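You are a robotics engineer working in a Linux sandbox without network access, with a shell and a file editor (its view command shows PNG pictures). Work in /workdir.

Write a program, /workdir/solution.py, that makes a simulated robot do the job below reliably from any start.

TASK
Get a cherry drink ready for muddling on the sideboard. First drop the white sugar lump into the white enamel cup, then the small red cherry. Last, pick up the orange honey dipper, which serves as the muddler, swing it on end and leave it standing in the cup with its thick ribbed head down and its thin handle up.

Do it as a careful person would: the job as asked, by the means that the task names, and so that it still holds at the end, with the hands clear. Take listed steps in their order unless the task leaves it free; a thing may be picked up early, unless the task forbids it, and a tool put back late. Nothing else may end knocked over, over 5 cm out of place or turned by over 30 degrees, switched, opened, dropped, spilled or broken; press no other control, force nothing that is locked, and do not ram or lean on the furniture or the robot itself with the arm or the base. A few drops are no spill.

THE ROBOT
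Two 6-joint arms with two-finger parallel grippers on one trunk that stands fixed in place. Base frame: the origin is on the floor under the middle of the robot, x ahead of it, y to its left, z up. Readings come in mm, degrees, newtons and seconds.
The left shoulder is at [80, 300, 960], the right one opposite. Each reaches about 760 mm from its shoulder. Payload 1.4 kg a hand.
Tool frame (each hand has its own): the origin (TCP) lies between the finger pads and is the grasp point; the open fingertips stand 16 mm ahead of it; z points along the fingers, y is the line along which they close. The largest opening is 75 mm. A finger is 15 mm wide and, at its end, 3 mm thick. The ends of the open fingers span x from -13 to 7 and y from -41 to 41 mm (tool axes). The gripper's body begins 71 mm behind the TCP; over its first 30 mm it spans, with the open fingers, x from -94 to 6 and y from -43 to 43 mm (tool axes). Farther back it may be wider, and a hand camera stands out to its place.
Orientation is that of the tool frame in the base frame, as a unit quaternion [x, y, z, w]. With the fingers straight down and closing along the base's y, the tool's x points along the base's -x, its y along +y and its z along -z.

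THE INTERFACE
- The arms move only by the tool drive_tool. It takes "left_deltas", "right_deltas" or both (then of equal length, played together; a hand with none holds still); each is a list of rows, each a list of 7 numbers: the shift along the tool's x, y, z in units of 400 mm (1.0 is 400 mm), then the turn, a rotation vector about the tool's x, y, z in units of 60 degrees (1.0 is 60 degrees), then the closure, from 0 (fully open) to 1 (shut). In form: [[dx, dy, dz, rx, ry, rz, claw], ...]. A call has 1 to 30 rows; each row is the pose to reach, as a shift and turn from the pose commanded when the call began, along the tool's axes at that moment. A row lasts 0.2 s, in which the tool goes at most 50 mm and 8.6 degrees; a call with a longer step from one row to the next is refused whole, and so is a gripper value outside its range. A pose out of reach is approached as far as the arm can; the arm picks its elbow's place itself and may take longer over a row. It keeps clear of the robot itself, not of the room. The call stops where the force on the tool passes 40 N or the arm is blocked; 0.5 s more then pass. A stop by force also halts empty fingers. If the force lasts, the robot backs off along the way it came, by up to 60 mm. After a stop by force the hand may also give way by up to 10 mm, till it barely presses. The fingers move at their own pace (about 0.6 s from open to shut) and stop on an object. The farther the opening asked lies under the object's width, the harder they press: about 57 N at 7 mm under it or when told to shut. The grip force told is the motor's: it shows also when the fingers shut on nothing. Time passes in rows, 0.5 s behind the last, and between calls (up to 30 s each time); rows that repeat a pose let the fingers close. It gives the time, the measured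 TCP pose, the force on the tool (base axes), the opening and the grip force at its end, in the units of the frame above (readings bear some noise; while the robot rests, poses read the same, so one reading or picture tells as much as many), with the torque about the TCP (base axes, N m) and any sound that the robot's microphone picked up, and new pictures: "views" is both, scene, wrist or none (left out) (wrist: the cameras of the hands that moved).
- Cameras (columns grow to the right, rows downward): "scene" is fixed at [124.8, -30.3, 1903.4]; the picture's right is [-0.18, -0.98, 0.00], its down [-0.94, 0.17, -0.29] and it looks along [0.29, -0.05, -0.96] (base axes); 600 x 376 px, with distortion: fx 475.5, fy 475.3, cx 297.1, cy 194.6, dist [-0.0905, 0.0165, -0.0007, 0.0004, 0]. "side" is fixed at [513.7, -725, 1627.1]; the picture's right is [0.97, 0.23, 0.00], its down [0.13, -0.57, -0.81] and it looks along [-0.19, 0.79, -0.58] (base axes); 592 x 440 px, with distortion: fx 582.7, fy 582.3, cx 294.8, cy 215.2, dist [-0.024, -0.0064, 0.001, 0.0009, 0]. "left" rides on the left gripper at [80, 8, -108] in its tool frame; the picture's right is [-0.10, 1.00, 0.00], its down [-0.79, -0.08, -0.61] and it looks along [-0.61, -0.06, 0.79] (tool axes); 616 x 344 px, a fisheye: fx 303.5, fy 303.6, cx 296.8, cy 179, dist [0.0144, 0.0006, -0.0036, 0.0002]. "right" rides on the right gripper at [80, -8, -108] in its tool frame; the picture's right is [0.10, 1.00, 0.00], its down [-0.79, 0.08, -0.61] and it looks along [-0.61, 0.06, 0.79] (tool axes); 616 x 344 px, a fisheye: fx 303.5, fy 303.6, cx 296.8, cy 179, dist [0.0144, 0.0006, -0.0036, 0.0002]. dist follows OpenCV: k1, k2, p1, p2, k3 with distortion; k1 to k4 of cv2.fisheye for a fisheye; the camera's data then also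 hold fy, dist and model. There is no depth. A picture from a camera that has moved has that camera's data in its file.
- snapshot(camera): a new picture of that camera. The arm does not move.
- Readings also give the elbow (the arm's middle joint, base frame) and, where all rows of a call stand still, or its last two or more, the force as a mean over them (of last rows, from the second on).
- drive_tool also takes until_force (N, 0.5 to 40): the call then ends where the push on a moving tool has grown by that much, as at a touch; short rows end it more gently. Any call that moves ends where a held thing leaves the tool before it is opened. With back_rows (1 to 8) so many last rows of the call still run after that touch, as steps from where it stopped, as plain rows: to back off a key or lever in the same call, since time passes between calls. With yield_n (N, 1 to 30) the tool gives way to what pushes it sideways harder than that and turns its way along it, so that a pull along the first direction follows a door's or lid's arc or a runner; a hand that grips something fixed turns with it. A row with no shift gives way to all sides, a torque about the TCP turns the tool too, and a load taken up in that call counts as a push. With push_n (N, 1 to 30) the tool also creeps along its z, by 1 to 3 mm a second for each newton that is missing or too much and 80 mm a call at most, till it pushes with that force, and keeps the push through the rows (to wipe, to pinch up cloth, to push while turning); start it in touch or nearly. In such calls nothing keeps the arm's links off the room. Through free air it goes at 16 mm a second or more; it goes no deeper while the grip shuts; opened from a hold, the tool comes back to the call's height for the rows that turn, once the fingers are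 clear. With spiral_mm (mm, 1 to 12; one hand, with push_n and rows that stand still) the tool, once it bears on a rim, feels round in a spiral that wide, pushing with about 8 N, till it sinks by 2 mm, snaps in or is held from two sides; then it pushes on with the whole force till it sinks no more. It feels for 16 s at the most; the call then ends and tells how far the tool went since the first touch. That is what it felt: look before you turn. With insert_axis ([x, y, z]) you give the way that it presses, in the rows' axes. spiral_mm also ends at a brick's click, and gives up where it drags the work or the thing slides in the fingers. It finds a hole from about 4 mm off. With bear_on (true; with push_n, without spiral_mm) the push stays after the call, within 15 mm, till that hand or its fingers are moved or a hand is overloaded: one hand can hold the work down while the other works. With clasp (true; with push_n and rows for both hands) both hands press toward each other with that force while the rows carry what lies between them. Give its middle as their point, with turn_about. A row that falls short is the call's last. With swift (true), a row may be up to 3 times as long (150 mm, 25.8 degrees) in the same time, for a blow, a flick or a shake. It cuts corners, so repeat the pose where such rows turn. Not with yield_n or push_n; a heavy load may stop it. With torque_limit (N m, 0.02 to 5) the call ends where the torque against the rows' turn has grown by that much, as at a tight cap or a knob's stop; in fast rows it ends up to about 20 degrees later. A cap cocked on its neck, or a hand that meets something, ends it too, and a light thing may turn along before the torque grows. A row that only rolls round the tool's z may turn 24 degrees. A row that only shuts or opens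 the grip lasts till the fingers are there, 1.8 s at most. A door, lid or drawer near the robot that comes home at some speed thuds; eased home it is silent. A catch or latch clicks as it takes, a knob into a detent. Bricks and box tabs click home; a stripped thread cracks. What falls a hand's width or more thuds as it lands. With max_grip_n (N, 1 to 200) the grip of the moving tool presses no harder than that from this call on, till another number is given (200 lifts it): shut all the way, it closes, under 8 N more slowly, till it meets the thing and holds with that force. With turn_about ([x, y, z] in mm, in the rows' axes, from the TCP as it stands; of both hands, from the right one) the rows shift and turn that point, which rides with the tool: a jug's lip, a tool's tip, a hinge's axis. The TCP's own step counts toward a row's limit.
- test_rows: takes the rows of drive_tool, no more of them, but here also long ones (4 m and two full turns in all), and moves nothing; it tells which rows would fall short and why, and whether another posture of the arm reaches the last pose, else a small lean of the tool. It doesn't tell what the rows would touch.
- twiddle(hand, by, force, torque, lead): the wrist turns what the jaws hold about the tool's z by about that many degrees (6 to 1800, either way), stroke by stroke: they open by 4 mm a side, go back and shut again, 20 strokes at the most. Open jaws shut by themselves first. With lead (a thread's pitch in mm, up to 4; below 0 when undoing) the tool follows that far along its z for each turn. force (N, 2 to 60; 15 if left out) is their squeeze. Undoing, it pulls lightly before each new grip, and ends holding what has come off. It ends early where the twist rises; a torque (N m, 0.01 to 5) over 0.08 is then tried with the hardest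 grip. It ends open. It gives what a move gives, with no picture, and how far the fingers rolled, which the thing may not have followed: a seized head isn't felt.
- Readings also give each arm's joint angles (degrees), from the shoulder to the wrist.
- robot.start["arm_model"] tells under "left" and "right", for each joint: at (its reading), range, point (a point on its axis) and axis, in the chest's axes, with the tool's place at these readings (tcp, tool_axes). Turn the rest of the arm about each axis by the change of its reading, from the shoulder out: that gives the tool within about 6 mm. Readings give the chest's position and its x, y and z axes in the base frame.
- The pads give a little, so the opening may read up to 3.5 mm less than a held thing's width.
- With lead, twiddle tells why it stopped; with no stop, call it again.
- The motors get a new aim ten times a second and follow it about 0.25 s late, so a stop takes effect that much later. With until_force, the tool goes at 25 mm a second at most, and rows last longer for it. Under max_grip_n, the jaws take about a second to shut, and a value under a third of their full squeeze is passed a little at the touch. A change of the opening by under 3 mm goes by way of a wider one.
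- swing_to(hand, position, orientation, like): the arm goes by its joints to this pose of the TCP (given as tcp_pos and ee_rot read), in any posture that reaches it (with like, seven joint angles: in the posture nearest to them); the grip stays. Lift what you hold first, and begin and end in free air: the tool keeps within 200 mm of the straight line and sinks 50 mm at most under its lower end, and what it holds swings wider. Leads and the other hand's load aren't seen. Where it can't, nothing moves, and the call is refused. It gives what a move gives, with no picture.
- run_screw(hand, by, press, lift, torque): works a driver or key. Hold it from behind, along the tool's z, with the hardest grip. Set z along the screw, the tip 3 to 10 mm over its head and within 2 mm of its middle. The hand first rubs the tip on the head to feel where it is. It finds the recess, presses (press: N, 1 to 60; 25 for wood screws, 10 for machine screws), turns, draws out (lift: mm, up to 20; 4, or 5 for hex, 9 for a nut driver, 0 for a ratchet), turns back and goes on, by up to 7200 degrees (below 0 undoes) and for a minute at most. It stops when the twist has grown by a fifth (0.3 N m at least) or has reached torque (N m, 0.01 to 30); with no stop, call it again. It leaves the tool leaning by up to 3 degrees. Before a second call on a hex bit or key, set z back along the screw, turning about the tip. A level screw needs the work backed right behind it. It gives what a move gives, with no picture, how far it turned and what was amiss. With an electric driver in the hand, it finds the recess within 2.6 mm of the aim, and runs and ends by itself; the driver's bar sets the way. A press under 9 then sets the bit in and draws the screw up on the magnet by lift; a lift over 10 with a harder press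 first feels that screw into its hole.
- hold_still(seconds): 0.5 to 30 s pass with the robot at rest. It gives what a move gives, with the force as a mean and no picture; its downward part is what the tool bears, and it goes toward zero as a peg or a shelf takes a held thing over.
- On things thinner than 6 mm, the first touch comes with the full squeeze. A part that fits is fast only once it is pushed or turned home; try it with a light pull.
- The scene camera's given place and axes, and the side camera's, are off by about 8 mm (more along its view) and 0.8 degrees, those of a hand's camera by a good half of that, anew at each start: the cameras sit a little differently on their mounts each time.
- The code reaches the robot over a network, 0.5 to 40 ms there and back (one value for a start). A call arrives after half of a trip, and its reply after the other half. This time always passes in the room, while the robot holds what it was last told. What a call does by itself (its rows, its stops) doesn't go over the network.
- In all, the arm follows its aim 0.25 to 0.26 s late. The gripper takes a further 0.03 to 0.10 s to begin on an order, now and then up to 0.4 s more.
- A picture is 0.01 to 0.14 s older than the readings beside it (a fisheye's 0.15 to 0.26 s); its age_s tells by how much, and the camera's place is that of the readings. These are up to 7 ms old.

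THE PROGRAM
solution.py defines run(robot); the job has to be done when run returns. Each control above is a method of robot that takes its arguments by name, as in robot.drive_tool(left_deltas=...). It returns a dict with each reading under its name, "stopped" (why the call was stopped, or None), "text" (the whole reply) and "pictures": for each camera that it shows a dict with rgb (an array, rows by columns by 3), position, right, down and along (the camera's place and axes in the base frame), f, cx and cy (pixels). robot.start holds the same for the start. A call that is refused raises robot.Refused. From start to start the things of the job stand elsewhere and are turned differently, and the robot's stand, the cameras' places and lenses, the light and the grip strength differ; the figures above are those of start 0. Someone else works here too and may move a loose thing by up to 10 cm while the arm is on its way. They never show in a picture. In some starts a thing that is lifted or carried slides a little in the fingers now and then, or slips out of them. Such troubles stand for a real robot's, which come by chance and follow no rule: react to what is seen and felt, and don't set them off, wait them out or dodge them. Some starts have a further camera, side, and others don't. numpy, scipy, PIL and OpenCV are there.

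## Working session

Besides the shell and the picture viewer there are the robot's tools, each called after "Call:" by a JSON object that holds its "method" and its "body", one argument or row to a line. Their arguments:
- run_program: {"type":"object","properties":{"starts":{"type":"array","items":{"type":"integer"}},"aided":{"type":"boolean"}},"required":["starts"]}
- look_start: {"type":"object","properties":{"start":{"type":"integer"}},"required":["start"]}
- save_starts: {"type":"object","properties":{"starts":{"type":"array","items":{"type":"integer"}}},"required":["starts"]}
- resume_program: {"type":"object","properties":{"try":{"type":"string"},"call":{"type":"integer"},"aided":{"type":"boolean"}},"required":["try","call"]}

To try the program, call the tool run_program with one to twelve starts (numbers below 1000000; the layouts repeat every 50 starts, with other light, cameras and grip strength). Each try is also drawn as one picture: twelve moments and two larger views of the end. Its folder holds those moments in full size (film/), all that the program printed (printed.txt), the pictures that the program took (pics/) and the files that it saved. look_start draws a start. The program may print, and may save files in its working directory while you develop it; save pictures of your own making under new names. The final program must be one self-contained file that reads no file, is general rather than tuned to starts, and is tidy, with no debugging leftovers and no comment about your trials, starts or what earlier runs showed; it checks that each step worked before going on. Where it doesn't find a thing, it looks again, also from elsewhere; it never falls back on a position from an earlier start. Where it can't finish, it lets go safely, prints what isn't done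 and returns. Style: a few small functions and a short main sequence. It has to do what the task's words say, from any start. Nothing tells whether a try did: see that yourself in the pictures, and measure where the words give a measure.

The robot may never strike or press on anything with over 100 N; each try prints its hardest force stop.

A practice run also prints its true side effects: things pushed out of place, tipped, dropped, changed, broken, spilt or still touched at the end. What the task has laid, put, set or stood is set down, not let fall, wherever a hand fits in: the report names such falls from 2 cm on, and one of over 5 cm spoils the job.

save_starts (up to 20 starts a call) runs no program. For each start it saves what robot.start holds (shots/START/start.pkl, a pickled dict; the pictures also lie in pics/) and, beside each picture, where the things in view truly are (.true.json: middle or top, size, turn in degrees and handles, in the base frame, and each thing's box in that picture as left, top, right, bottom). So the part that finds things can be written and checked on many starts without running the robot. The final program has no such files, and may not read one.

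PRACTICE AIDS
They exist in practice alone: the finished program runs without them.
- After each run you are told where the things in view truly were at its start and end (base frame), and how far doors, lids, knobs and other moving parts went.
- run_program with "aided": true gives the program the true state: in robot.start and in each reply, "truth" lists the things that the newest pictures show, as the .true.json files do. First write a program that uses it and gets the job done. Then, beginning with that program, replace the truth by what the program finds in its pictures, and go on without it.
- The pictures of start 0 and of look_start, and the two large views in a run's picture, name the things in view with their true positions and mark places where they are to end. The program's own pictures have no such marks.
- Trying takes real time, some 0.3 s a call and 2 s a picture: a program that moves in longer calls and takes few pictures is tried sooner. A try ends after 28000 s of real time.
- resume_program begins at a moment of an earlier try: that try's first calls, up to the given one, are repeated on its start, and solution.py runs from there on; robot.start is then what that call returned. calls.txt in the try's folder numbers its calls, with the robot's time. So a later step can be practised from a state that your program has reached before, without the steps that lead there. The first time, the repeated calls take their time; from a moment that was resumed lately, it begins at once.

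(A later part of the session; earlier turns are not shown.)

View /workdir/dev/m0.jpg

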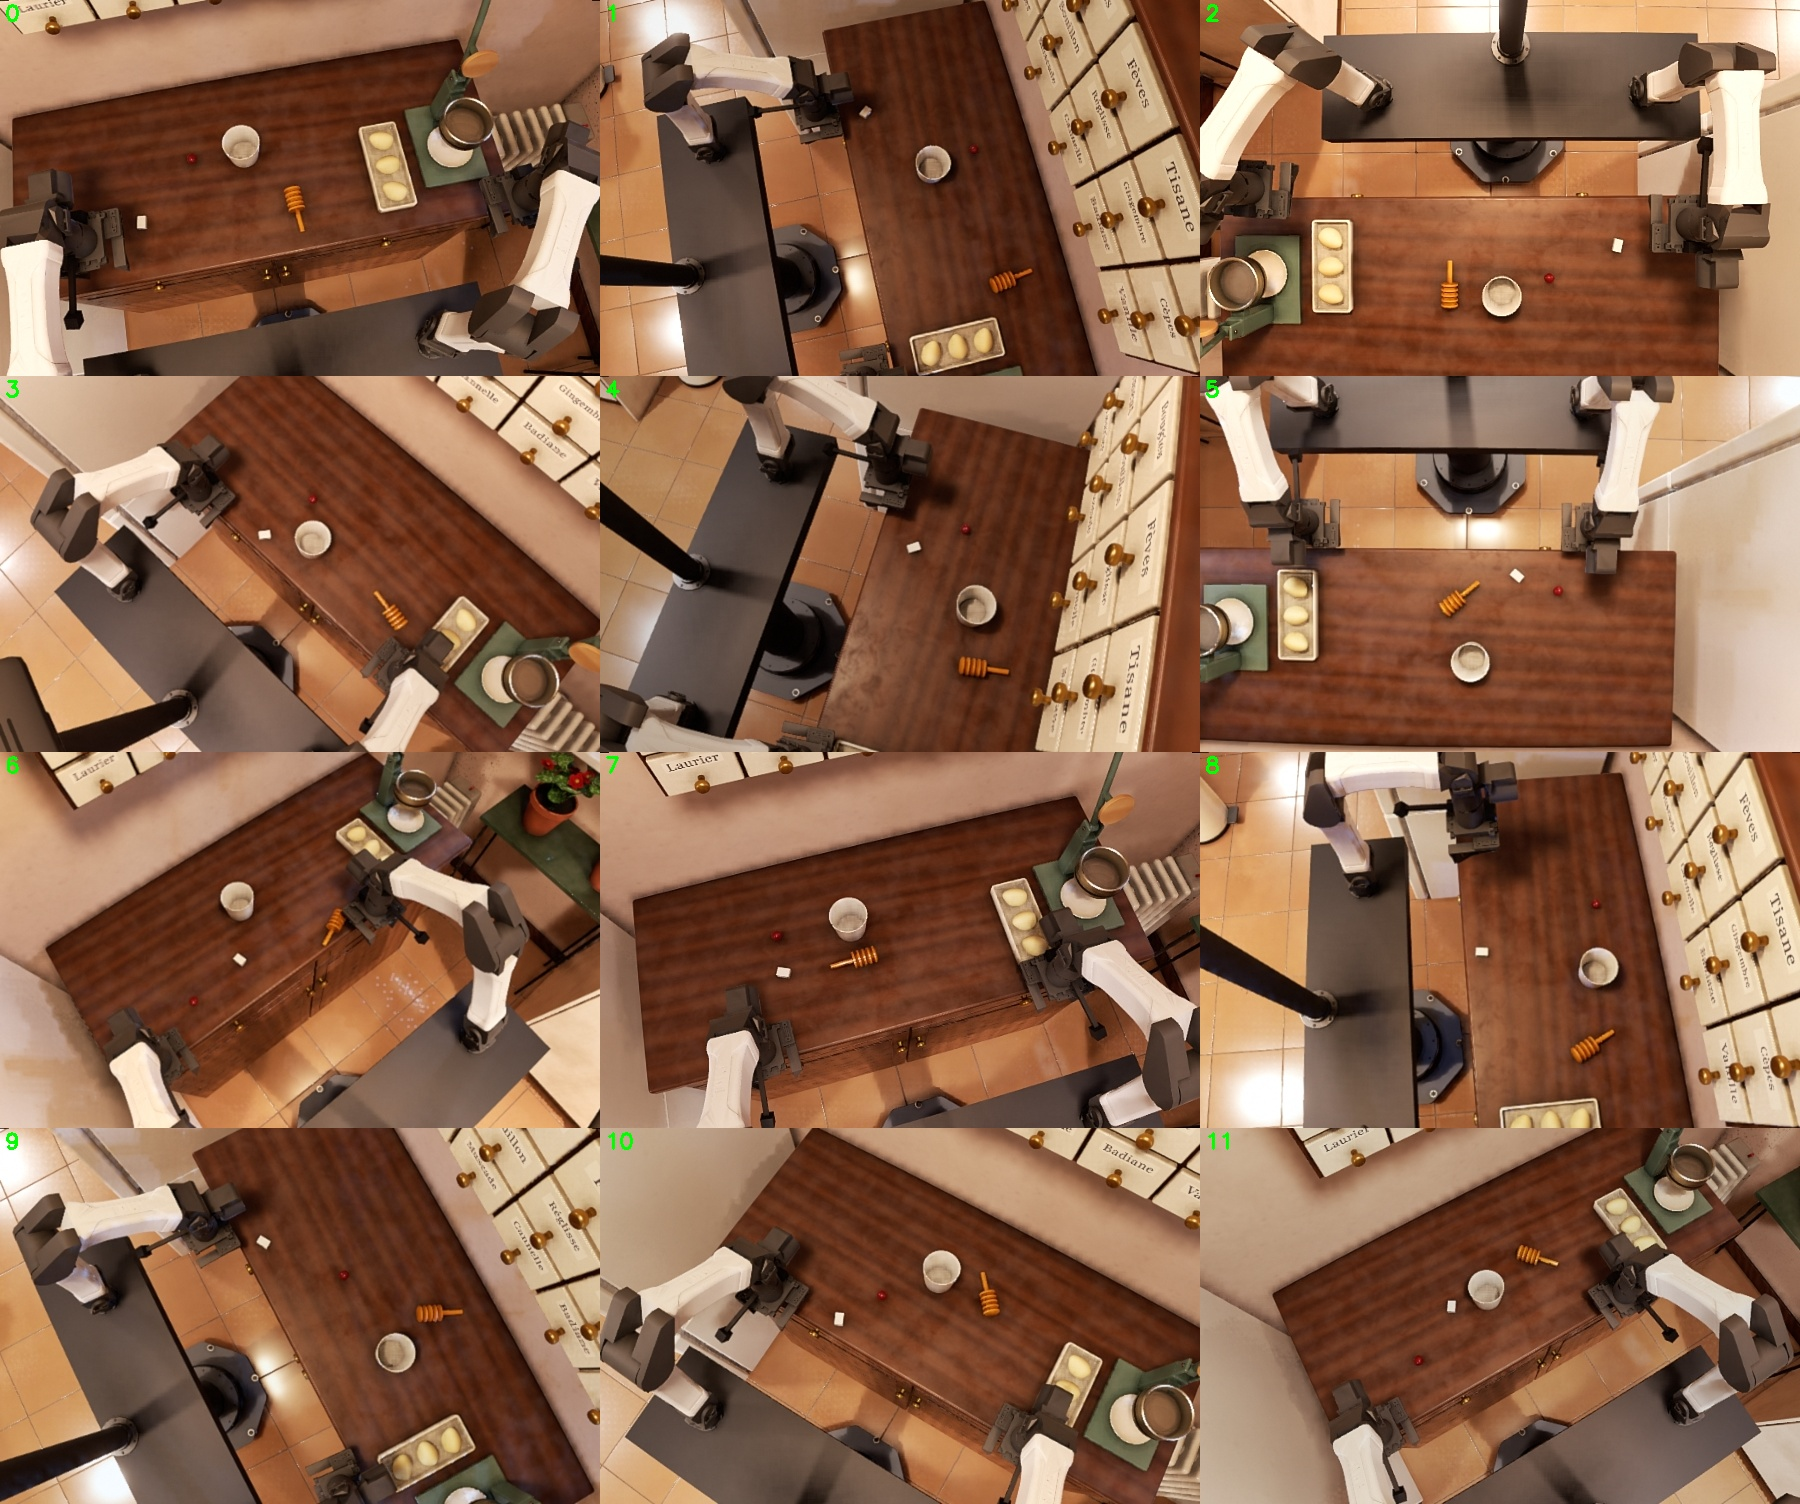

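View /workdir/dev/m12.jpg

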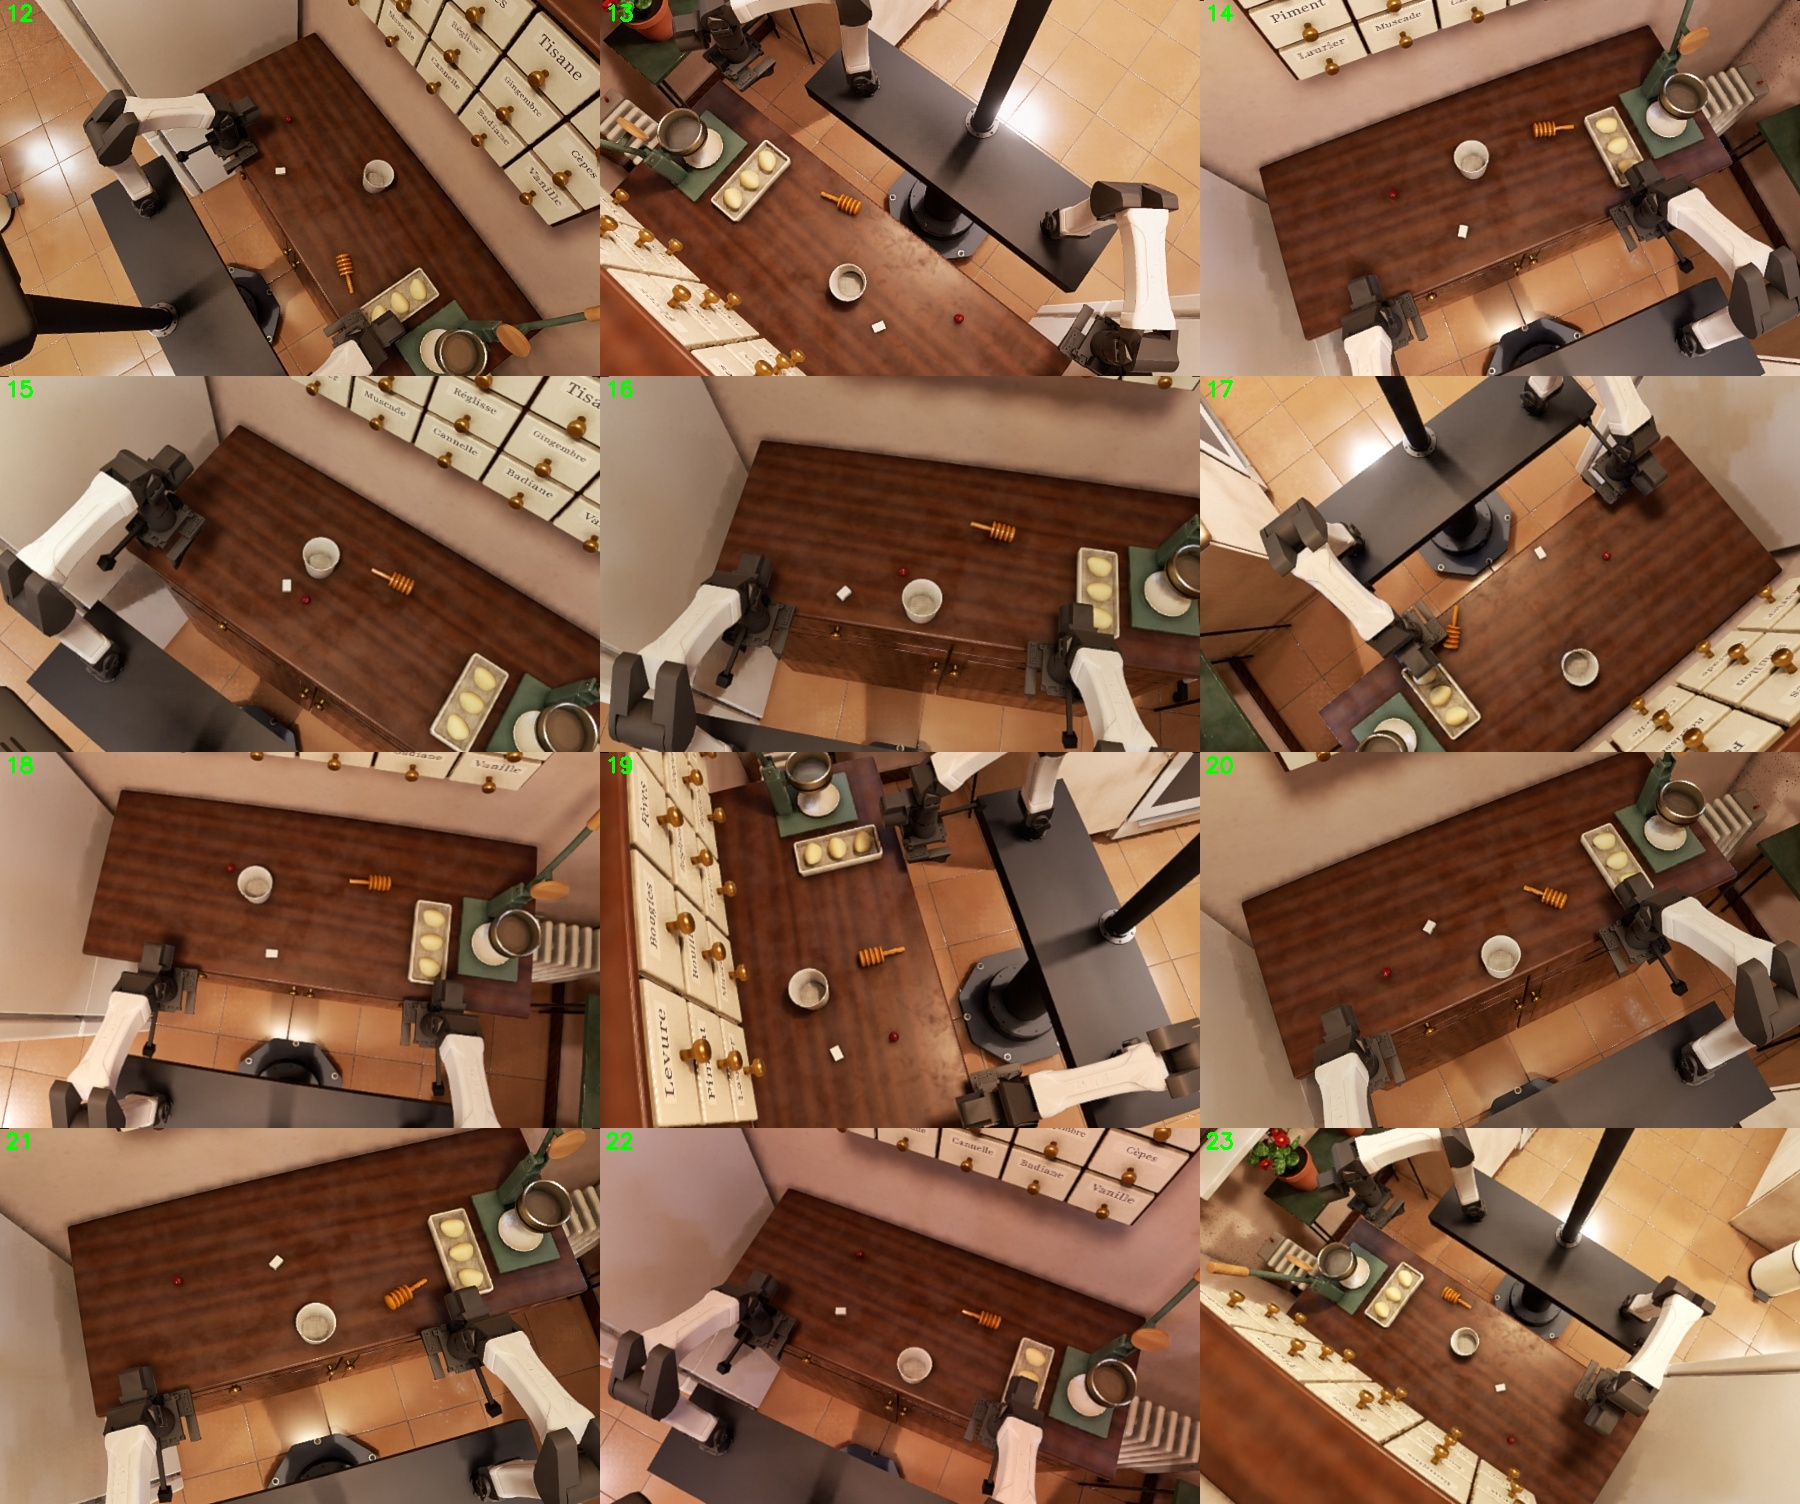

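```bash
cd /workdir; cat > dev/summ2.py <<'E'
import json,pickle,sys,glob,os
import numpy as np
for i in sorted(int(os.path.basename(p)) for p in glob.glob('shots/*')):
    s=pickle.load(open(f'shots/{i}/start.pkl','rb'))
    th={}
    for f in glob.glob(f'shots/{i}/pics/*.true.json'):
        for t in json.load(open(f))['things']:
            th[t['name']]=t
    P=s['pictures']
    r=lambda v:[int(x) for x in v]
    g=lambda n:(r(th[n]['centre'][:2]),int(th[n].get('yaw',0))) if n in th else None
    print(i,'sc',r(P['scene']['position']),int(P['scene']['f']),'sd',r(P['side']['position']) if 'side' in P else None,'L',r(s['left_tcp_pos']),'R',r(s['right_tcp_pos']),'dish',g('boiled potato dish'),'ric',g('potato ricer'))
names=set()
for f in glob.glob(f'shots/*/pics/*.true.json'):
    for t in json.load(open(f))['things']: names.add(t['name'])
print(names)
E
python3 dev/summ2.py
```

```text
0 sc [124, -30, 1903] 475 sd [513, -725, 1627] L [305, 301, 1032] R [236, -462, 1034] dish ([446, -290], -90) ric ([479, -440], -90)
1 sc [435, -139, 1925] 435 sd [77, -606, 1513] L [305, 300, 885] R [303, -300, 884] dish ([546, -290], -90) ric ([579, -440], -90)
2 sc [319, -22, 1930] 476 sd [205, -581, 1749] L [305, 299, 1033] R [238, -461, 1034] dish ([446, -390], -90) ric ([479, -540], -90)
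3 sc [222, -127, 1872] 423 sd [484, -591, 1610] L [305, 302, 884] R [307, -297, 884] dish ([496, -340], -90) ric ([529, -490], -90)
4 sc [499, -188, 1892] 475 sd [299, -703, 1499] L [302, 301, 892] R [306, -302, 884] dish ([496, -290], -90) ric ([529, -440], -90)
5 sc [434, 90, 1913] 460 sd [505, -480, 1761] L [306, 300, 884] R [305, -297, 884] dish ([546, -340], -90) ric ([579, -490], -90)
6 sc [186, 137, 1832] 407 sd [696, -415, 1749] L [398, 299, 885] R [396, -300, 884] dish ([596, -440], -90) ric ([629, -590], -90)
7 sc [163, 90, 1860] 475 sd [580, -545, 1699] L [307, 299, 885] R [306, -297, 884] dish ([496, -290], -90) ric ([529, -440], -90)
8 sc [338, -236, 1930] 475 sd [27, 306, 1772] L [302, 298, 1032] R [237, -460, 1033] dish ([446, -290], -90) ric ([479, -440], -90)
9 sc [384, -51, 1924] 475 sd [159, -713, 1988] L [305, 299, 884] R [306, -299, 884] dish ([546, -340], -90) ric ([579, -490], -90)
10 sc [187, -86, 1869] 452 sd [434, -649, 1572] L [306, 302, 884] R [306, -297, 884] dish ([496, -340], -90) ric ([529, -490], -90)
11 sc [195, 96, 1871] 436 sd [126, -488, 1682] L [306, 300, 885] R [306, -302, 884] dish ([496, -440], -90) ric ([529, -590], -90)
12 sc [250, -198, 1875] 369 sd [364, -834, 1916] L [306, 300, 885] R [304, -302, 884] dish ([496, -290], -90) ric ([529, -440], -90)
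13 sc [457, 134, 1988] 469 sd [509, -688, 1671] L [237, 462, 1034] R [235, -459, 1034] dish ([446, -340], -90) ric ([479, -490], -90)
14 sc [265, 90, 1893] 437 sd [677, -529, 1696] L [306, 300, 885] R [307, -300, 884] dish ([546, -340], -90) ric ([579, -490], -90)
15 sc [145, -161, 1908] 475 sd [419, -768, 1605] L [305, 298, 1031] R [236, -462, 1034] dish ([446, -390], -90) ric ([479, -540], -90)
16 sc [115, -37, 1847] 475 sd [511, -627, 1624] L [306, 300, 885] R [306, -299, 884] dish ([546, -390], -90) ric ([579, -540], -90)
17 sc [447, -110, 1896] 420 sd [523, -675, 1530] L [304, 300, 884] R [305, -298, 884] dish ([496, -340], -90) ric ([529, -490], -90)
18 sc [324, -3, 1909] 427 sd [0, 425, 1637] L [302, 298, 885] R [306, -299, 883] dish ([546, -290], -90) ric ([579, -440], -90)
19 sc [549, 261, 1895] 475 sd [466, -584, 1706] L [308, 297, 885] R [306, -301, 884] dish ([546, -340], -90) ric ([579, -490], -90)
20 sc [141, 125, 1852] 462 sd [191, -593, 1606] L [302, 302, 886] R [305, -300, 884] dish ([546, -390], -90) ric ([579, -540], -90)
21 sc [261, 40, 1894] 475 sd [466, -1122, 2195] L [305, 300, 885] R [302, -300, 884] dish ([546, -390], -90) ric ([579, -540], -90)
22 sc [151, -130, 1850] 392 sd [279, -649, 1564] L [305, 299, 884] R [304, -298, 884] dish ([496, -340], -90) ric ([529, -490], -90)
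23 sc [479, 63, 1931] 345 sd [330, -707, 1681] L [308, 300, 1033] R [236, -463, 1034] dish ([446, -340], -90) ric ([479, -490], -90)
24 sc [196, 50, 2233] 475 sd [517, -612, 1613] L [306, 301, 885] R [306, -297, 884] dish ([496, -440], -90) ric ([529, -590], -90)
25 sc [224, 33, 1889] 475 sd [164, -528, 1663] L [306, 297, 885] R [306, -298, 884] dish ([546, -340], -90) ric ([579, -490], -90)
26 sc [307, 51, 1881] 400 sd [394, -609, 1620] L [398, 301, 885] R [397, -302, 884] dish ([596, -340], -90) ric ([629, -490], -90)
27 sc [121, -178, 1831] 381 sd [518, -652, 1561] L [306, 297, 885] R [308, -299, 884] dish ([496, -290], -90) ric ([529, -440], -90)
28 sc [175, 2, 1868] 475 sd [629, -773, 1918] L [305, 299, 885] R [308, -298, 884] dish ([496, -340], -90) ric ([529, -490], -90)
29 sc [221, -128, 1878] 412 sd [576, -678, 1552] L [306, 298, 884] R [303, -298, 884] dish ([546, -340], -90) ric ([579, -490], -90)
30 sc [321, -214, 1872] 399 sd [49, 472, 1642] L [307, 298, 885] R [306, -298, 884] dish ([496, -390], -90) ric ([529, -540], -90)
31 sc [188, -54, 2231] 475 sd [278, -688, 1495] L [307, 298, 886] R [306, -297, 884] dish ([496, -340], -90) ric ([529, -490], -90)
32 sc [522, -195, 1913] 475 sd [273, 438, 1779] L [305, 299, 885] R [306, -302, 884] dish ([546, -340], -90) ric ([579, -490], -90)
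33 sc [470, -58, 1911] 475 sd [153, -631, 2036] L [306, 297, 885] R [305, -298, 884] dish ([496, -340], -90) ric ([529, -490], -90)
34 sc [457, 211, 1878] 473 sd [10, 648, 1969] L [307, 300, 884] R [305, -299, 884] dish ([496, -340], -90) ric ([529, -490], -90)
35 sc [108, -134, 1835] 475 sd [623, -479, 1699] L [306, 297, 884] R [305, -297, 884] dish ([496, -340], -90) ric ([529, -490], -90)
36 sc [93, -25, 1837] 468 sd [528, -468, 1751] L [306, 300, 884] R [305, -297, 884] dish ([496, -440], -90) ric ([529, -590], -90)
37 sc [241, -24, 1893] 473 sd [-73, 555, 1987] L [306, 302, 885] R [307, -299, 884] dish ([496, -390], -90) ric ([529, -540], -90)
38 sc [575, 164, 1883] 437 sd [74, -558, 1574] L [308, 299, 885] R [305, -299, 883] dish ([546, -340], -90) ric ([579, -490], -90)
39 sc [203, 70, 1874] 458 sd [-253, -766, 2283] L [306, 298, 884] R [305, -302, 884] dish ([496, -340], -90) ric ([529, -490], -90)
{'cherry', 'potato ricer', 'sugar lump', 'honey dipper', 'right sideboard drawer', 'boiled potato', 'left sideboard drawer', 'ricer saucer', 'potato ricer lever', 'enamel cup', 'boiled potato dish'}
```

```bash
cd /workdir; python3 - <<'E'
import pickle,numpy as np,cv2,json
for i in [0,1,3,6,13,26]:
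    s=pickle.load(open(f'shots/{i}/start.pkl','rb'))
    print(i,s['chest position'],s['left_joint angles'],s['right_joint angles'],s['left_elbow'],s['left_ee_rot'])
    for c in ('left','right'):
        p=s['pictures'][c]; print('  ',c,p['rgb'].shape,p['f'],p['cx'],p['cy'],p['dist'],p['model'],p['position'],p['along'])
print(set(tuple(np.round(pickle.load(open(f'shots/{i}/start.pkl','rb'))['chest position'],-1)) for i in range(40)))
print(set((c,p['model'],p['rgb'].shape) for i in range(40) for c,p in pickle.load(open(f'shots/{i}/start.pkl','rb'))['pictures'].items()))
ims=[]
for i in [1,3,6,8,18,30]:
    ims.append(cv2.resize(cv2.imread(f'shots/{i}/pics/000_side.png'),(592,440)))
cv2.imwrite('dev/a.jpg',np.vstack([np.hstack(ims[:3]),np.hstack(ims[3:])]))
E
```

```text
0 [-0.1, 0.3, 960.0] [-0.1, 4.9, 0.0, 87.5, 87.7, 90.4, -0.3] [-36.2, 1.3, 0.0, 90.8, 87.7, 90.5, -35.9] [101.9, 299.2, 1224.8] [0.001, 1.0, 0.004, 0.0]
   left (344, 616, 3) 303.5 296.8 179.0 [ 0.0144  0.0006 -0.0036  0.0002] fisheye [ 225.9  308.9 1140.2] [ 0.6095 -0.0556 -0.7907]
   right (344, 616, 3) 303.5 296.8 179.0 [ 0.0144  0.0006 -0.0036  0.0002] fisheye [ 156.1 -469.7 1143. ] [ 0.6088  0.0486 -0.7918]
1 [-0.1, -0.2, 960.1] [0.3, 7.9, 0.0, 118.3, 53.8, 90.4, -0.3] [-0.4, 8.0, 0.0, 118.4, 54.1, 89.6, -0.3] [113.5, 300.1, 1221.6] [0.004, 1.0, 0.004, 0.0]
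   left (344, 616, 3) 303.5 296.8 179.0 [ 0.0144  0.0006 -0.0036  0.0002] fisheye [225.4 308.4 992. ] [ 0.6095 -0.0593 -0.7905]
   right (344, 616, 3) 303.5 296.8 179.0 [ 0.0144  0.0006 -0.0036  0.0002] fisheye [ 225.  -308.2  993.2] [ 0.603   0.0647 -0.7951]
3 [0.0, -0.1, 959.9] [-0.3, 7.9, 0.0, 118.4, 53.8, 90.3, -0.2] [0.3, 7.9, 0.0, 118.3, 53.2, 89.6, -0.2] [114.1, 299.6, 1222.3] [-0.001, 1.0, 0.003, 0.0]
   left (344, 616, 3) 303.5 296.8 179.0 [ 0.0144  0.0006 -0.0036  0.0002] fisheye [224.8 309.7 991.6] [ 0.6104 -0.0529 -0.7904]
   right (344, 616, 3) 303.5 296.8 179.0 [ 0.0144  0.0006 -0.0036  0.0002] fisheye [ 226.6 -306.   991.7] [ 0.6172  0.0724 -0.7835]
6 [-0.0, 0.2, 959.9] [0.3, 26.7, 0.0, 93.1, 59.9, 90.4, -0.2] [-0.3, 26.8, 0.0, 93.3, 60.0, 89.7, -0.2] [199.4, 298.7, 1196.7] [0.004, 1.0, 0.004, 0.003]
   left (344, 616, 3) 303.5 296.8 179.0 [ 0.0144  0.0006 -0.0036  0.0002] fisheye [318.2 307.7 992.2] [ 0.6124 -0.0598 -0.7883]
   right (344, 616, 3) 303.5 296.8 179.0 [ 0.0144  0.0006 -0.0036  0.0002] fisheye [ 317.7 -309.8  992.7] [ 0.6082  0.0632 -0.7912]
13 [0.1, -0.0, 959.7] [-36.2, 1.4, 0.0, 90.8, 87.6, 90.3, -35.9] [-36.2, 1.3, 0.0, 90.8, 88.3, 89.5, -35.7] [80.0, 318.3, 1222.3] [-0.003, 1.0, 0.003, 0.0]
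   left (344, 616, 3) 303.5 296.8 179.0 [ 0.0144  0.0006 -0.0036  0.0002] fisheye [ 156.9  469.3 1141.7] [ 0.6098 -0.0504 -0.7909]
   right (344, 616, 3) 303.5 296.8 179.0 [ 0.0144  0.0006 -0.0036  0.0002] fisheye [ 155.8 -466.5 1142.8] [ 0.6094  0.0628 -0.7905]
26 [-0.2, 0.0, 960.0] [0.0, 26.7, 0.0, 93.2, 59.8, 90.5, -0.3] [-0.2, 26.7, 0.0, 93.4, 59.8, 90.4, -0.3] [200.1, 295.6, 1196.0] [0.002, 1.0, 0.004, 0.003]
   left (344, 616, 3) 303.5 296.8 179.0 [ 0.0144  0.0006 -0.0036  0.0002] fisheye [317.9 308.6 992.3] [ 0.6127 -0.0554 -0.7883]
   right (344, 616, 3) 303.5 296.8 179.0 [ 0.0144  0.0006 -0.0036  0.0002] fisheye [ 316.5 -310.   992.2] [ 0.6099  0.0552 -0.7905]
{(np.float64(-0.0), np.float64(0.0), np.float64(960.0))}
{('side', 'radial', (440, 592, 3)), ('right', 'fisheye', (344, 616, 3)), ('left', 'fisheye', (344, 616, 3)), ('scene', 'radial', (376, 600, 3))}
```

View /workdir/dev/a.jpg

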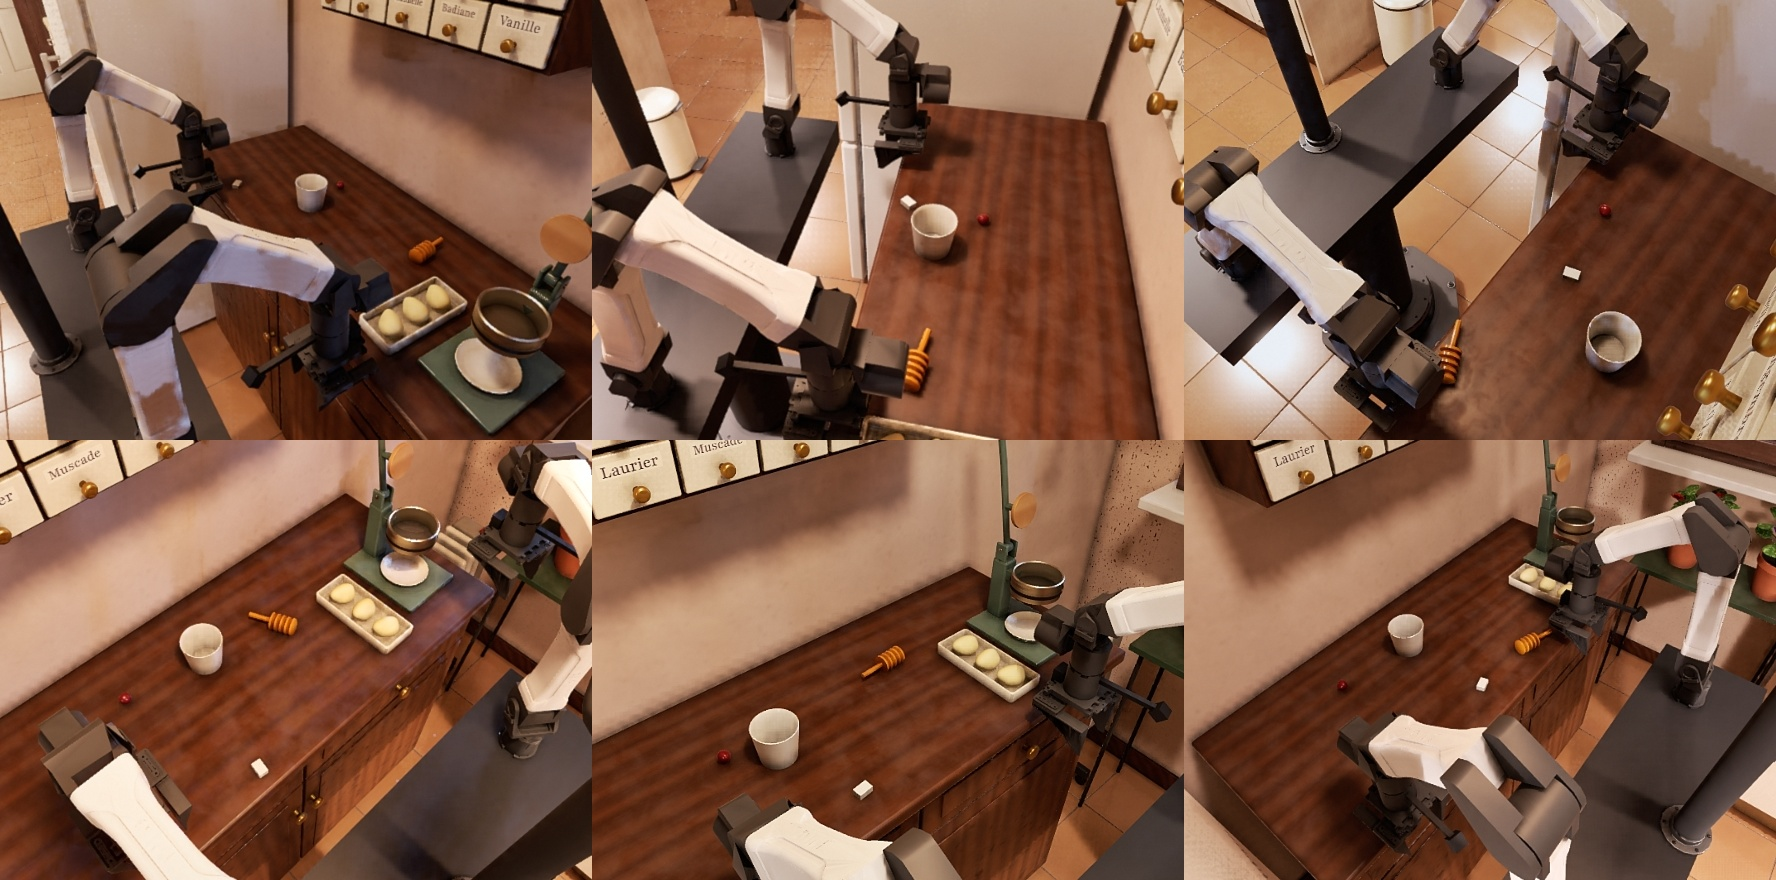

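```bash
cd /workdir; cat > dev/lib0.py <<'E'
import numpy as np, cv2, pickle
from scipy.spatial.transform import Rotation as Rot, Slerp
BASE={'left':np.array([60.,300,960]),'right':np.array([60.,-300,960])}
def orient(yaw,tilt):
    return (Rot.from_euler('z',yaw,degrees=True)*Rot.from_euler('y',180-tilt,degrees=True)).as_matrix()
def ik(hand,p,R):
    w=p+R@np.array([-44.,0,-166])-BASE[hand]
    az=np.arctan2(w[1],w[0]); e=np.array([np.cos(az),np.sin(az),0]); n=np.array([-e[1],e[0],0])
    z=R[:,2]; side=np.arcsin(np.clip(z@n,-1,1)); pitch=np.arctan2(z@e,z[2])%(2*np.pi)
    u=e*np.sin(pitch)+np.array([0,0,np.cos(pitch)])
    x0=np.cross(n,u); y0=np.cross(z,x0)
    roll=np.arctan2(R[:,0]@y0,R[:,0]@x0)
    a=(w-74*u)@e-20; b=(w-74*u)[2]; d=np.hypot(a,b)
    c=(d*d-264**2-252.3**2)/(2*264*252.3)
    if abs(c)>1: return None
    el=np.arccos(c); sh=np.arctan2(a,b)-np.arctan2(252.3*np.sin(el),264+252.3*np.cos(el))
    q=np.degrees([az,sh,el,0,side,roll]); q[2]+=13.73; q[3]=np.degrees(pitch)-q[1]-q[2]
    return q
def rays(pic,uv):
    K=np.array([[pic['f'],0,pic['cx']],[0,pic['fy'],pic['cy']],[0,0,1.]]); uv=np.asarray(uv,float).reshape(-1,1,2)
    D=np.asarray(pic['dist'],float)
    n=(cv2.fisheye.undistortPoints(uv,K,D) if pic['model']=='fisheye' else cv2.undistortPoints(uv,K,D)).reshape(-1,2)
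    v=np.c_[n,np.ones(len(n))]@np.array([pic['right'],pic['down'],pic['along']])
    return v/np.linalg.norm(v,axis=1,keepdims=True)
def project(pic,P):
    c=(np.asarray(P,float)-pic['position'])@np.array([pic['right'],pic['down'],pic['along']]).T
    x,y,z=c[...,0],c[...,1],c[...,2]; k=pic['dist']
    if pic['model']=='fisheye':
        r=np.hypot(x,y)+1e-9; t=np.arctan2(r,z); s=t*(1+k[0]*t**2+k[1]*t**4+k[2]*t**6+k[3]*t**8)/r
        a,b=x*s,y*s
    else:
        x,y=x/z,y/z; r=x*x+y*y; s=1+k[0]*r+k[1]*r*r+k[4]*r**3
        a=x*s+2*k[2]*x*y+k[3]*(r+2*x*x); b=y*s+k[2]*(r+2*y*y)+2*k[3]*x*y
    return np.stack([pic['cx']+pic['f']*a,pic['cy']+pic['fy']*b],-1)
def pose(r,h):
    return np.array(r[h+'_tcp_pos'],float),Rot.from_quat(r[h+'_ee_rot']).as_matrix()
class Rig:
    def __init__(s,robot):
        s.robot=robot; s.r=robot.start; s.log=[('start',robot.start)]; s.grip={'left':0,'right':0}
        s.cmd={h:pose(s.r,h) for h in BASE}
    def rows(s,h,p0,R0,p,R,step=30,turn=6):
        d=R0.T@(p-p0); rv=Rot.from_matrix(R0.T@R).as_rotvec(degrees=True)
        n=int(max(1,np.ceil(np.linalg.norm(d)/step),np.ceil(np.linalg.norm(rv)/turn)))
        n=min(n,30)
        return [[*map(float,d*k/n/400),*map(float,rv*k/n/60),float(s.grip[h])] for k in range(1,n+1)]
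    def go(s,h,p,R,tag='',closed=False,step=30,**kw):
        p=np.array(p,float)
        p0,R0=pose(s.r,h) if closed else s.cmd[h]
        s.r=s.robot.drive_tool(**{h+'_deltas':s.rows(h,p0,R0,p,R,step)},**kw)
        pc,Rc=s.cmd[h]
        s.cmd[h]=(pc+Rc@R0.T@(p-p0),Rc@R0.T@R)
        pm,Rm=pose(s.r,h)
        print(tag,h,'t',s.r['time_s'],'err',np.round(pm-p,1),np.round(Rot.from_matrix(Rm@R.T).as_rotvec(degrees=True),1),'F',s.r[h+'_ft_force'],'w',s.r[h+'_gripper_width'],'stop',s.r['stopped'])
        s.log.append((tag,s.r)); return s.r
    def snap(s,cam,tag=''):
        r=s.robot.snapshot(camera=cam); s.log.append((tag,r)); return r
    def save(s):
        pickle.dump(s.log,open('log.pkl','wb'))
E
python3 - <<'E'
import sys; sys.path.insert(0,'dev')
from lib0 import *
import json,glob
for i in (0,6):
    s=pickle.load(open(f'shots/{i}/start.pkl','rb'))
    for h in BASE: print(np.round(ik(h,*pose(s,h)),1),s[h+'_joint angles'])
out={}
for i in range(40):
    th={t['name']:t for f in glob.glob(f'shots/{i}/pics/*.true.json') for t in json.load(open(f))['things']}
    for n in ('sugar lump','cherry','enamel cup','honey dipper'):
        c=np.array(th[n]['centre'])
        out.setdefault(n,[]).append([int(np.linalg.norm((c-BASE[h])[:2])) for h in BASE])
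for n,v in out.items():
    v=np.array(v); print(n,'min over hands',sorted(v.min(1).tolist()))
print('cup L,R',out['enamel cup'])
for t in (0,10,20,30,35,40,45,50,55,60,70):
    for z in (906,985,1060):
        rs=[r for r in range(200,800,2) if (q:=ik('left',BASE['left']*[1,1,0]+[r,0,z],orient(0,t))) is not None and abs(q[3])<86 and q[2]>25 and q[2]<170]
        print(t,z,(rs[0],rs[-1]) if rs else None,end='   ')
    print()
E
```

```text
[ 0.1  4.8 87.5 87.7  0.5  0.2] [-0.1, 4.9, 0.0, 87.5, 87.7, 90.4, -0.3]
[-36.2   1.3  90.8  87.7  -0.4 -36. ] [-36.2, 1.3, 0.0, 90.8, 87.7, 90.5, -35.9]
[-0.3 26.6 93.2 59.8  0.5  0.1] [0.3, 26.7, 0.0, 93.1, 59.9, 90.4, -0.2]
[-0.3 26.8 93.2 60.1  0.3 -0.2] [-0.3, 26.8, 0.0, 93.3, 60.0, 89.7, -0.2]
sugar lump min over hands [347, 351, 354, 360, 362, 366, 390, 391, 394, 403, 405, 423, 426, 427, 432, 438, 440, 442, 445, 458, 459, 462, 463, 466, 467, 472, 482, 484, 491, 504, 542, 544, 560, 565, 572, 578, 608, 615, 640, 663]
cherry min over hands [332, 351, 424, 432, 438, 442, 445, 448, 464, 468, 469, 474, 476, 479, 480, 481, 491, 501, 505, 510, 516, 540, 541, 551, 552, 553, 555, 555, 564, 565, 582, 589, 591, 597, 609, 610, 614, 615, 660, 663]
enamel cup min over hands [377, 377, 416, 449, 450, 463, 464, 478, 481, 482, 484, 514, 515, 520, 524, 530, 531, 546, 552, 555, 558, 572, 573, 573, 574, 578, 593, 594, 609, 626, 628, 629, 630, 630, 635, 647, 648, 648, 656, 676]
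honey dipper min over hands [316, 331, 339, 350, 363, 382, 393, 396, 408, 426, 434, 455, 475, 475, 488, 493, 494, 500, 506, 518, 520, 520, 523, 551, 559, 562, 562, 567, 582, 592, 593, 594, 595, 597, 604, 621, 637, 641, 658, 692]
cup L,R [[558, 576], [555, 673], [546, 520], [464, 513], [574, 652], [629, 672], [706, 656], [573, 650], [593, 611], [666, 552], [594, 612], [573, 524], [647, 656], [515, 522], [648, 653], [531, 581], [506, 484], [676, 630], [578, 712], [686, 676], [504, 463], [525, 482], [509, 416], [531, 449], [540, 377], [546, 600], [481, 564], [572, 667], [530, 591], [635, 658], [650, 648], [478, 520], [689, 630], [661, 626], [628, 631], [450, 538], [606, 377], [606, 573], [514, 544], [609, 654]]
0 906 (200, 446)   0 985 (200, 366)   0 1060 None   
10 906 (200, 494)   10 985 (200, 444)   10 1060 (204, 306)   
20 906 (200, 538)   20 985 (200, 500)   20 1060 (200, 432)   
30 906 (200, 584)   30 985 (200, 548)   30 1060 (200, 494)   
35 906 (200, 606)   35 985 (200, 572)   35 1060 (200, 522)   
40 906 (200, 628)   40 985 (200, 596)   40 1060 (200, 548)   
45 906 (200, 650)   45 985 (200, 620)   45 1060 (200, 574)   
50 906 (200, 670)   50 985 (200, 642)   50 1060 (200, 600)   
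55 906 (200, 690)   55 985 (200, 664)   55 1060 (200, 626)   
60 906 (230, 708)   60 985 (200, 684)   60 1060 (200, 650)   
70 906 (312, 738)   70 985 (200, 722)   70 1060 (200, 692)   
```

```bash
cd /workdir; cat > dev/e1.py <<'E'
def run(robot):
    g=Rig(robot); T={t['name']:t for t in robot.start['truth']} if isinstance(robot.start['truth'],list) else robot.start['truth']
    print(type(robot.start['truth']), list(T))
    S,C,U,D=[np.array(T[n]['centre']) for n in('sugar lump','cherry','enamel cup','honey dipper')]
    def az(h,p): return np.degrees(np.arctan2(p[1]-BASE[h][1],p[0]-BASE[h][0]))
    def over(h,p,back,z,t,tag,yaw=None,n=0):
        a=az(h,p) if yaw is None else yaw
        q=np.array([p[0]-back*np.cos(np.radians(a)),p[1]-back*np.sin(np.radians(a)),z])
        print('ik',ik(h,q,orient(a,t)))
        g.go(h,q,orient(a,t),tag,views='wrist' if n==0 else 'none')
        for k in range(n): g.go(h,q,orient(a,t),tag+'+',closed=True,views='wrist' if k==n-1 else 'none')
    h='left'
    over(h,S,30,980,10,'s1')
    over(h,S,10,935,10,'s2',n=3)
    over(h,C,80,990,20,'c1')
    over(h,C,30,935,30,'c2',n=3)
    over(h,C,80,1010,20,'c3')
    over(h,U,70,1020,20,'u1')
    over(h,U,20,1000,35,'u2',n=2)
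    g.snap('side');g.snap('scene')
    over(h,D,70,1010,10,'d1')
    over(h,D,50,950,20,'d2')
    over(h,D,50,925,40,'d3',n=2)
    g.snap('side');g.snap('scene')
    over(h,D,70,1010,10,'d1')
    g.go(h,[400,250,1000],orient(0,10),'home')
    for c in (.3,.6,1):
        g.grip[h]=c
        g.go(h,[400,250,1000],orient(0,10),'grip',views='wrist')
    g.snap('side')
    print(g.r['text'])
    g.save()
E
cat dev/lib0.py dev/e1.py > solution.py
```

```text
(no output)
```

Call:
{"method": "run_program", "body": {
  "starts": [0],
  "aided": true
}}

```text
start 0: the program ran to its end; ended at 29 s after 30 calls; force stops 0; side effects: none; picture: runs/003_start0/film.png
truly, at the start (base frame, mm): sugar lump middle [425.0, 262.0, 896.0], turned -97.0 degrees; enamel cup middle [541.0, 17.0, 925.0], turned -95.0 degrees; cherry middle [549.0, 134.0, 900.0], turned -142.0 degrees; honey dipper middle [387.0, -75.0, 906.0], turned -177.0 degrees; boiled potato middle [386.0, -290.0, 913.0], turned 72.0 degrees; ricer saucer middle [463.0, -440.0, 910.0], turned -90.0 degrees; potato ricer middle [479.0, -440.0, 983.0], turned -90.0 degrees; left sideboard drawer middle [438.0, 270.0, 774.0], slid to 0.0 (shut 0.0, open 256.0); boiled potato middle [446.0, -290.0, 913.0], turned 99.0 degrees; boiled potato dish middle [446.0, -290.0, 902.0], turned -90.0 degrees; boiled potato middle [506.0, -290.0, 913.0], turned 81.0 degrees; potato ricer lever middle [571.0, -440.0, 1211.0], turned to 98.0 degrees (shut 0.0, open 98.0); right sideboard drawer middle [438.0, -270.0, 774.0], slid to 0.0 (shut 0.0, open 256.0)
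truly, at the end (base frame, mm): sugar lump middle [491.0, 260.0, 896.0], turned -88.0 degrees; enamel cup middle [541.0, 17.0, 925.0], turned -95.0 degrees; cherry middle [549.0, 134.0, 900.0], turned -142.0 degrees; honey dipper middle [387.0, -75.0, 906.0], turned -177.0 degrees; left sideboard drawer middle [438.0, 270.0, 774.0], slid to 0.0 (shut 0.0, open 256.0); boiled potato middle [386.0, -290.0, 913.0], turned 72.0 degrees; ricer saucer middle [463.0, -440.0, 910.0], turned -90.0 degrees; potato ricer middle [479.0, -440.0, 983.0], turned -90.0 degrees; boiled potato middle [446.0, -290.0, 913.0], turned 99.0 degrees; boiled potato dish middle [446.0, -290.0, 902.0], turned -90.0 degrees; boiled potato middle [506.0, -290.0, 913.0], turned 81.0 degrees; potato ricer lever middle [571.0, -440.0, 1211.0], turned to 98.0 degrees (shut 0.0, open 98.0); right sideboard drawer middle [438.0, -270.0, 774.0], slid to 0.0 (shut 0.0, open 256.0); bay leaf drawer middle [654.0, 230.0, 1358.0], slid to 0.0 (shut 0.0, open 98.0)
truly, parts that move: left sideboard drawer slides from 0 (shut) to 256 (open) mm: 0 at the start, 0 to 0 on the way, 0 at the end; potato ricer lever turns from 0 (shut) to 98 (open) degrees: 98 at the start, 98 to 98 on the way, 98 at the end; right sideboard drawer slides from 0 (shut) to 256 (open) mm: 0 at the start, 0 to 0 on the way, 0 at the end; nutmeg drawer slides from 0 (shut) to 98 (open) mm: 0 at the start, 0 to 0 on the way, 0 at the end; bay leaf drawer slides from 0 (shut) to 98 (open) mm: 0 at the start, 0 to 0 on the way, 0 at the end; cinnamon drawer slides from 0 (shut) to 98 (open) mm: 0 at the start, 0 to 0 on the way, 0 at the end; star anise drawer slides from 0 (shut) to 98 (open) mm: 0 at the start, 0 to 0 on the way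, 0 at the end
.04707503e+01  4.05777104e+01  4.90861591e+01  5.53361306e+01
  3.29415334e-15 -6.44981318e-15]
u2 left t 13.5 err [-0.6 10.  -0.6] [-0.7 -0.4  1. ] F [-9.2, 5.5, -5.0] w 75.0 stop None
u2+ left t 14.2 err [-1.4  1.   4.1] [-0.  -0.2  0.2] F [-11.1, 7.5, -6.3] w 75.0 stop None
u2+ left t 15.0 err [-0.5  0.8  1.8] [ 0.2 -0.2  0. ] F [-1.6, 1.9, 1.6] w 75.0 stop None
ik [-4.89115718e+01  4.19913977e+01  3.89367684e+01  8.90718339e+01
 -3.08186644e-15  3.16205771e-15]
d1 left t 17.0 err [ 0.1  8.1 -1.4] [-0.1 -0.5  1.1] F [0.4, -0.1, -0.6] w 75.0 stop None
ik [-4.89115718e+01  3.06368075e+01  7.23152361e+01  5.70479564e+01
 -5.11325469e-15  1.05586355e-14]
d2 left t 18.3 err [-0.4  6.  -4.7] [0.5 0.4 1. ] F [6.4, -6.6, 3.3] w 75.0 stop None
ik [-4.89115718e+01  1.47260469e+01  1.07058857e+02  1.82150966e+01
 -1.01272575e-14  1.97514209e-15]
d3 left t 19.7 err [-0.6  6.4 -4.5] [0.  0.4 1. ] F [5.4, -5.1, 1.2] w 75.0 stop None
d3+ left t 20.4 err [-1.   3.4 -0.4] [-0.  -0.   0.3] F [-1.3, 2.8, -1.4] w 75.0 stop None
d3+ left t 21.2 err [ 0.6 -1.8  3.9] [-0.4 -0.4  0.2] F [-4.3, 5.8, -1.1] w 75.0 stop None
ik [-4.89115718e+01  4.19913977e+01  3.89367684e+01  8.90718339e+01
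 -3.08186644e-15  3.16205771e-15]
d1 left t 23.1 err [-1.3  8.5  0.4] [-0.2 -0.6  0.5] F [-7.6, 8.7, -6.6] w 75.0 stop None
home left t 25.6 err [-4.2  8.2 -4.1] [0.2 0.2 0.8] F [-0.8, 0.0, -0.6] w 75.0 stop None
grip left t 26.5 err [-4.1  8.4 -4.1] [0.2 0.1 0.8] F [2.6, -1.1, 2.8] w 53.0 stop None
grip left t 27.5 err [-4.   8.2 -4.1] [0.2 0.1 0.8] F [3.7, -0.5, 2.4] w 30.0 stop None
grip left t 28.4 err [-4.1  8.  -4.1] [-0.2  0.1  0.9] F [3.4, -1.1, 0.9] w 0.2 stop None
time_s: 28.4
left_tcp_pos: [395.9, 258.0, 995.9]
left_ee_rot: [-0.008, 0.996, -0.001, 0.086]
left_ft_force: [3.4, -1.1, 0.9]
left_mean force: [2.82, -0.7, 1.64]
left_ft_torque: [0.0, 0.02, 0.01]
left_gripper_width: 0.2
left_grasp_force: 43.6
left_joint angles: [6.7, 15.3, 0.0, 82.7, 72.3, 91.1, 7.5]
left_elbow: [148.9, 291.5, 1213.9]
right_tcp_pos: [236.2, -462.8, 1034.6]
right_ee_rot: [0.003, 1.0, -0.004, -0.001]
right_ft_force: [0.6, 0.2, 0.3]
right_mean force: [0.2, -0.01, 0.1]
right_ft_torque: [0.01, -0.03, -0.01]
right_gripper_width: 75.1
right_grasp_force: 0.1
right_joint angles: [-36.2, 1.3, 0.0, 90.8, 87.7, 90.5, -35.9]
right_elbow: [81.0, -316.8, 1222.3]
left joints allow a turn about the tool's z of: [130.0, -110.0]
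chest position: [-0.1, 0.3, 960.0]
chest axes: [[1.0, 0.0, 0.0], [0.0, 1.0, 0.0], [0.0, 0.0, 1.0]]
```

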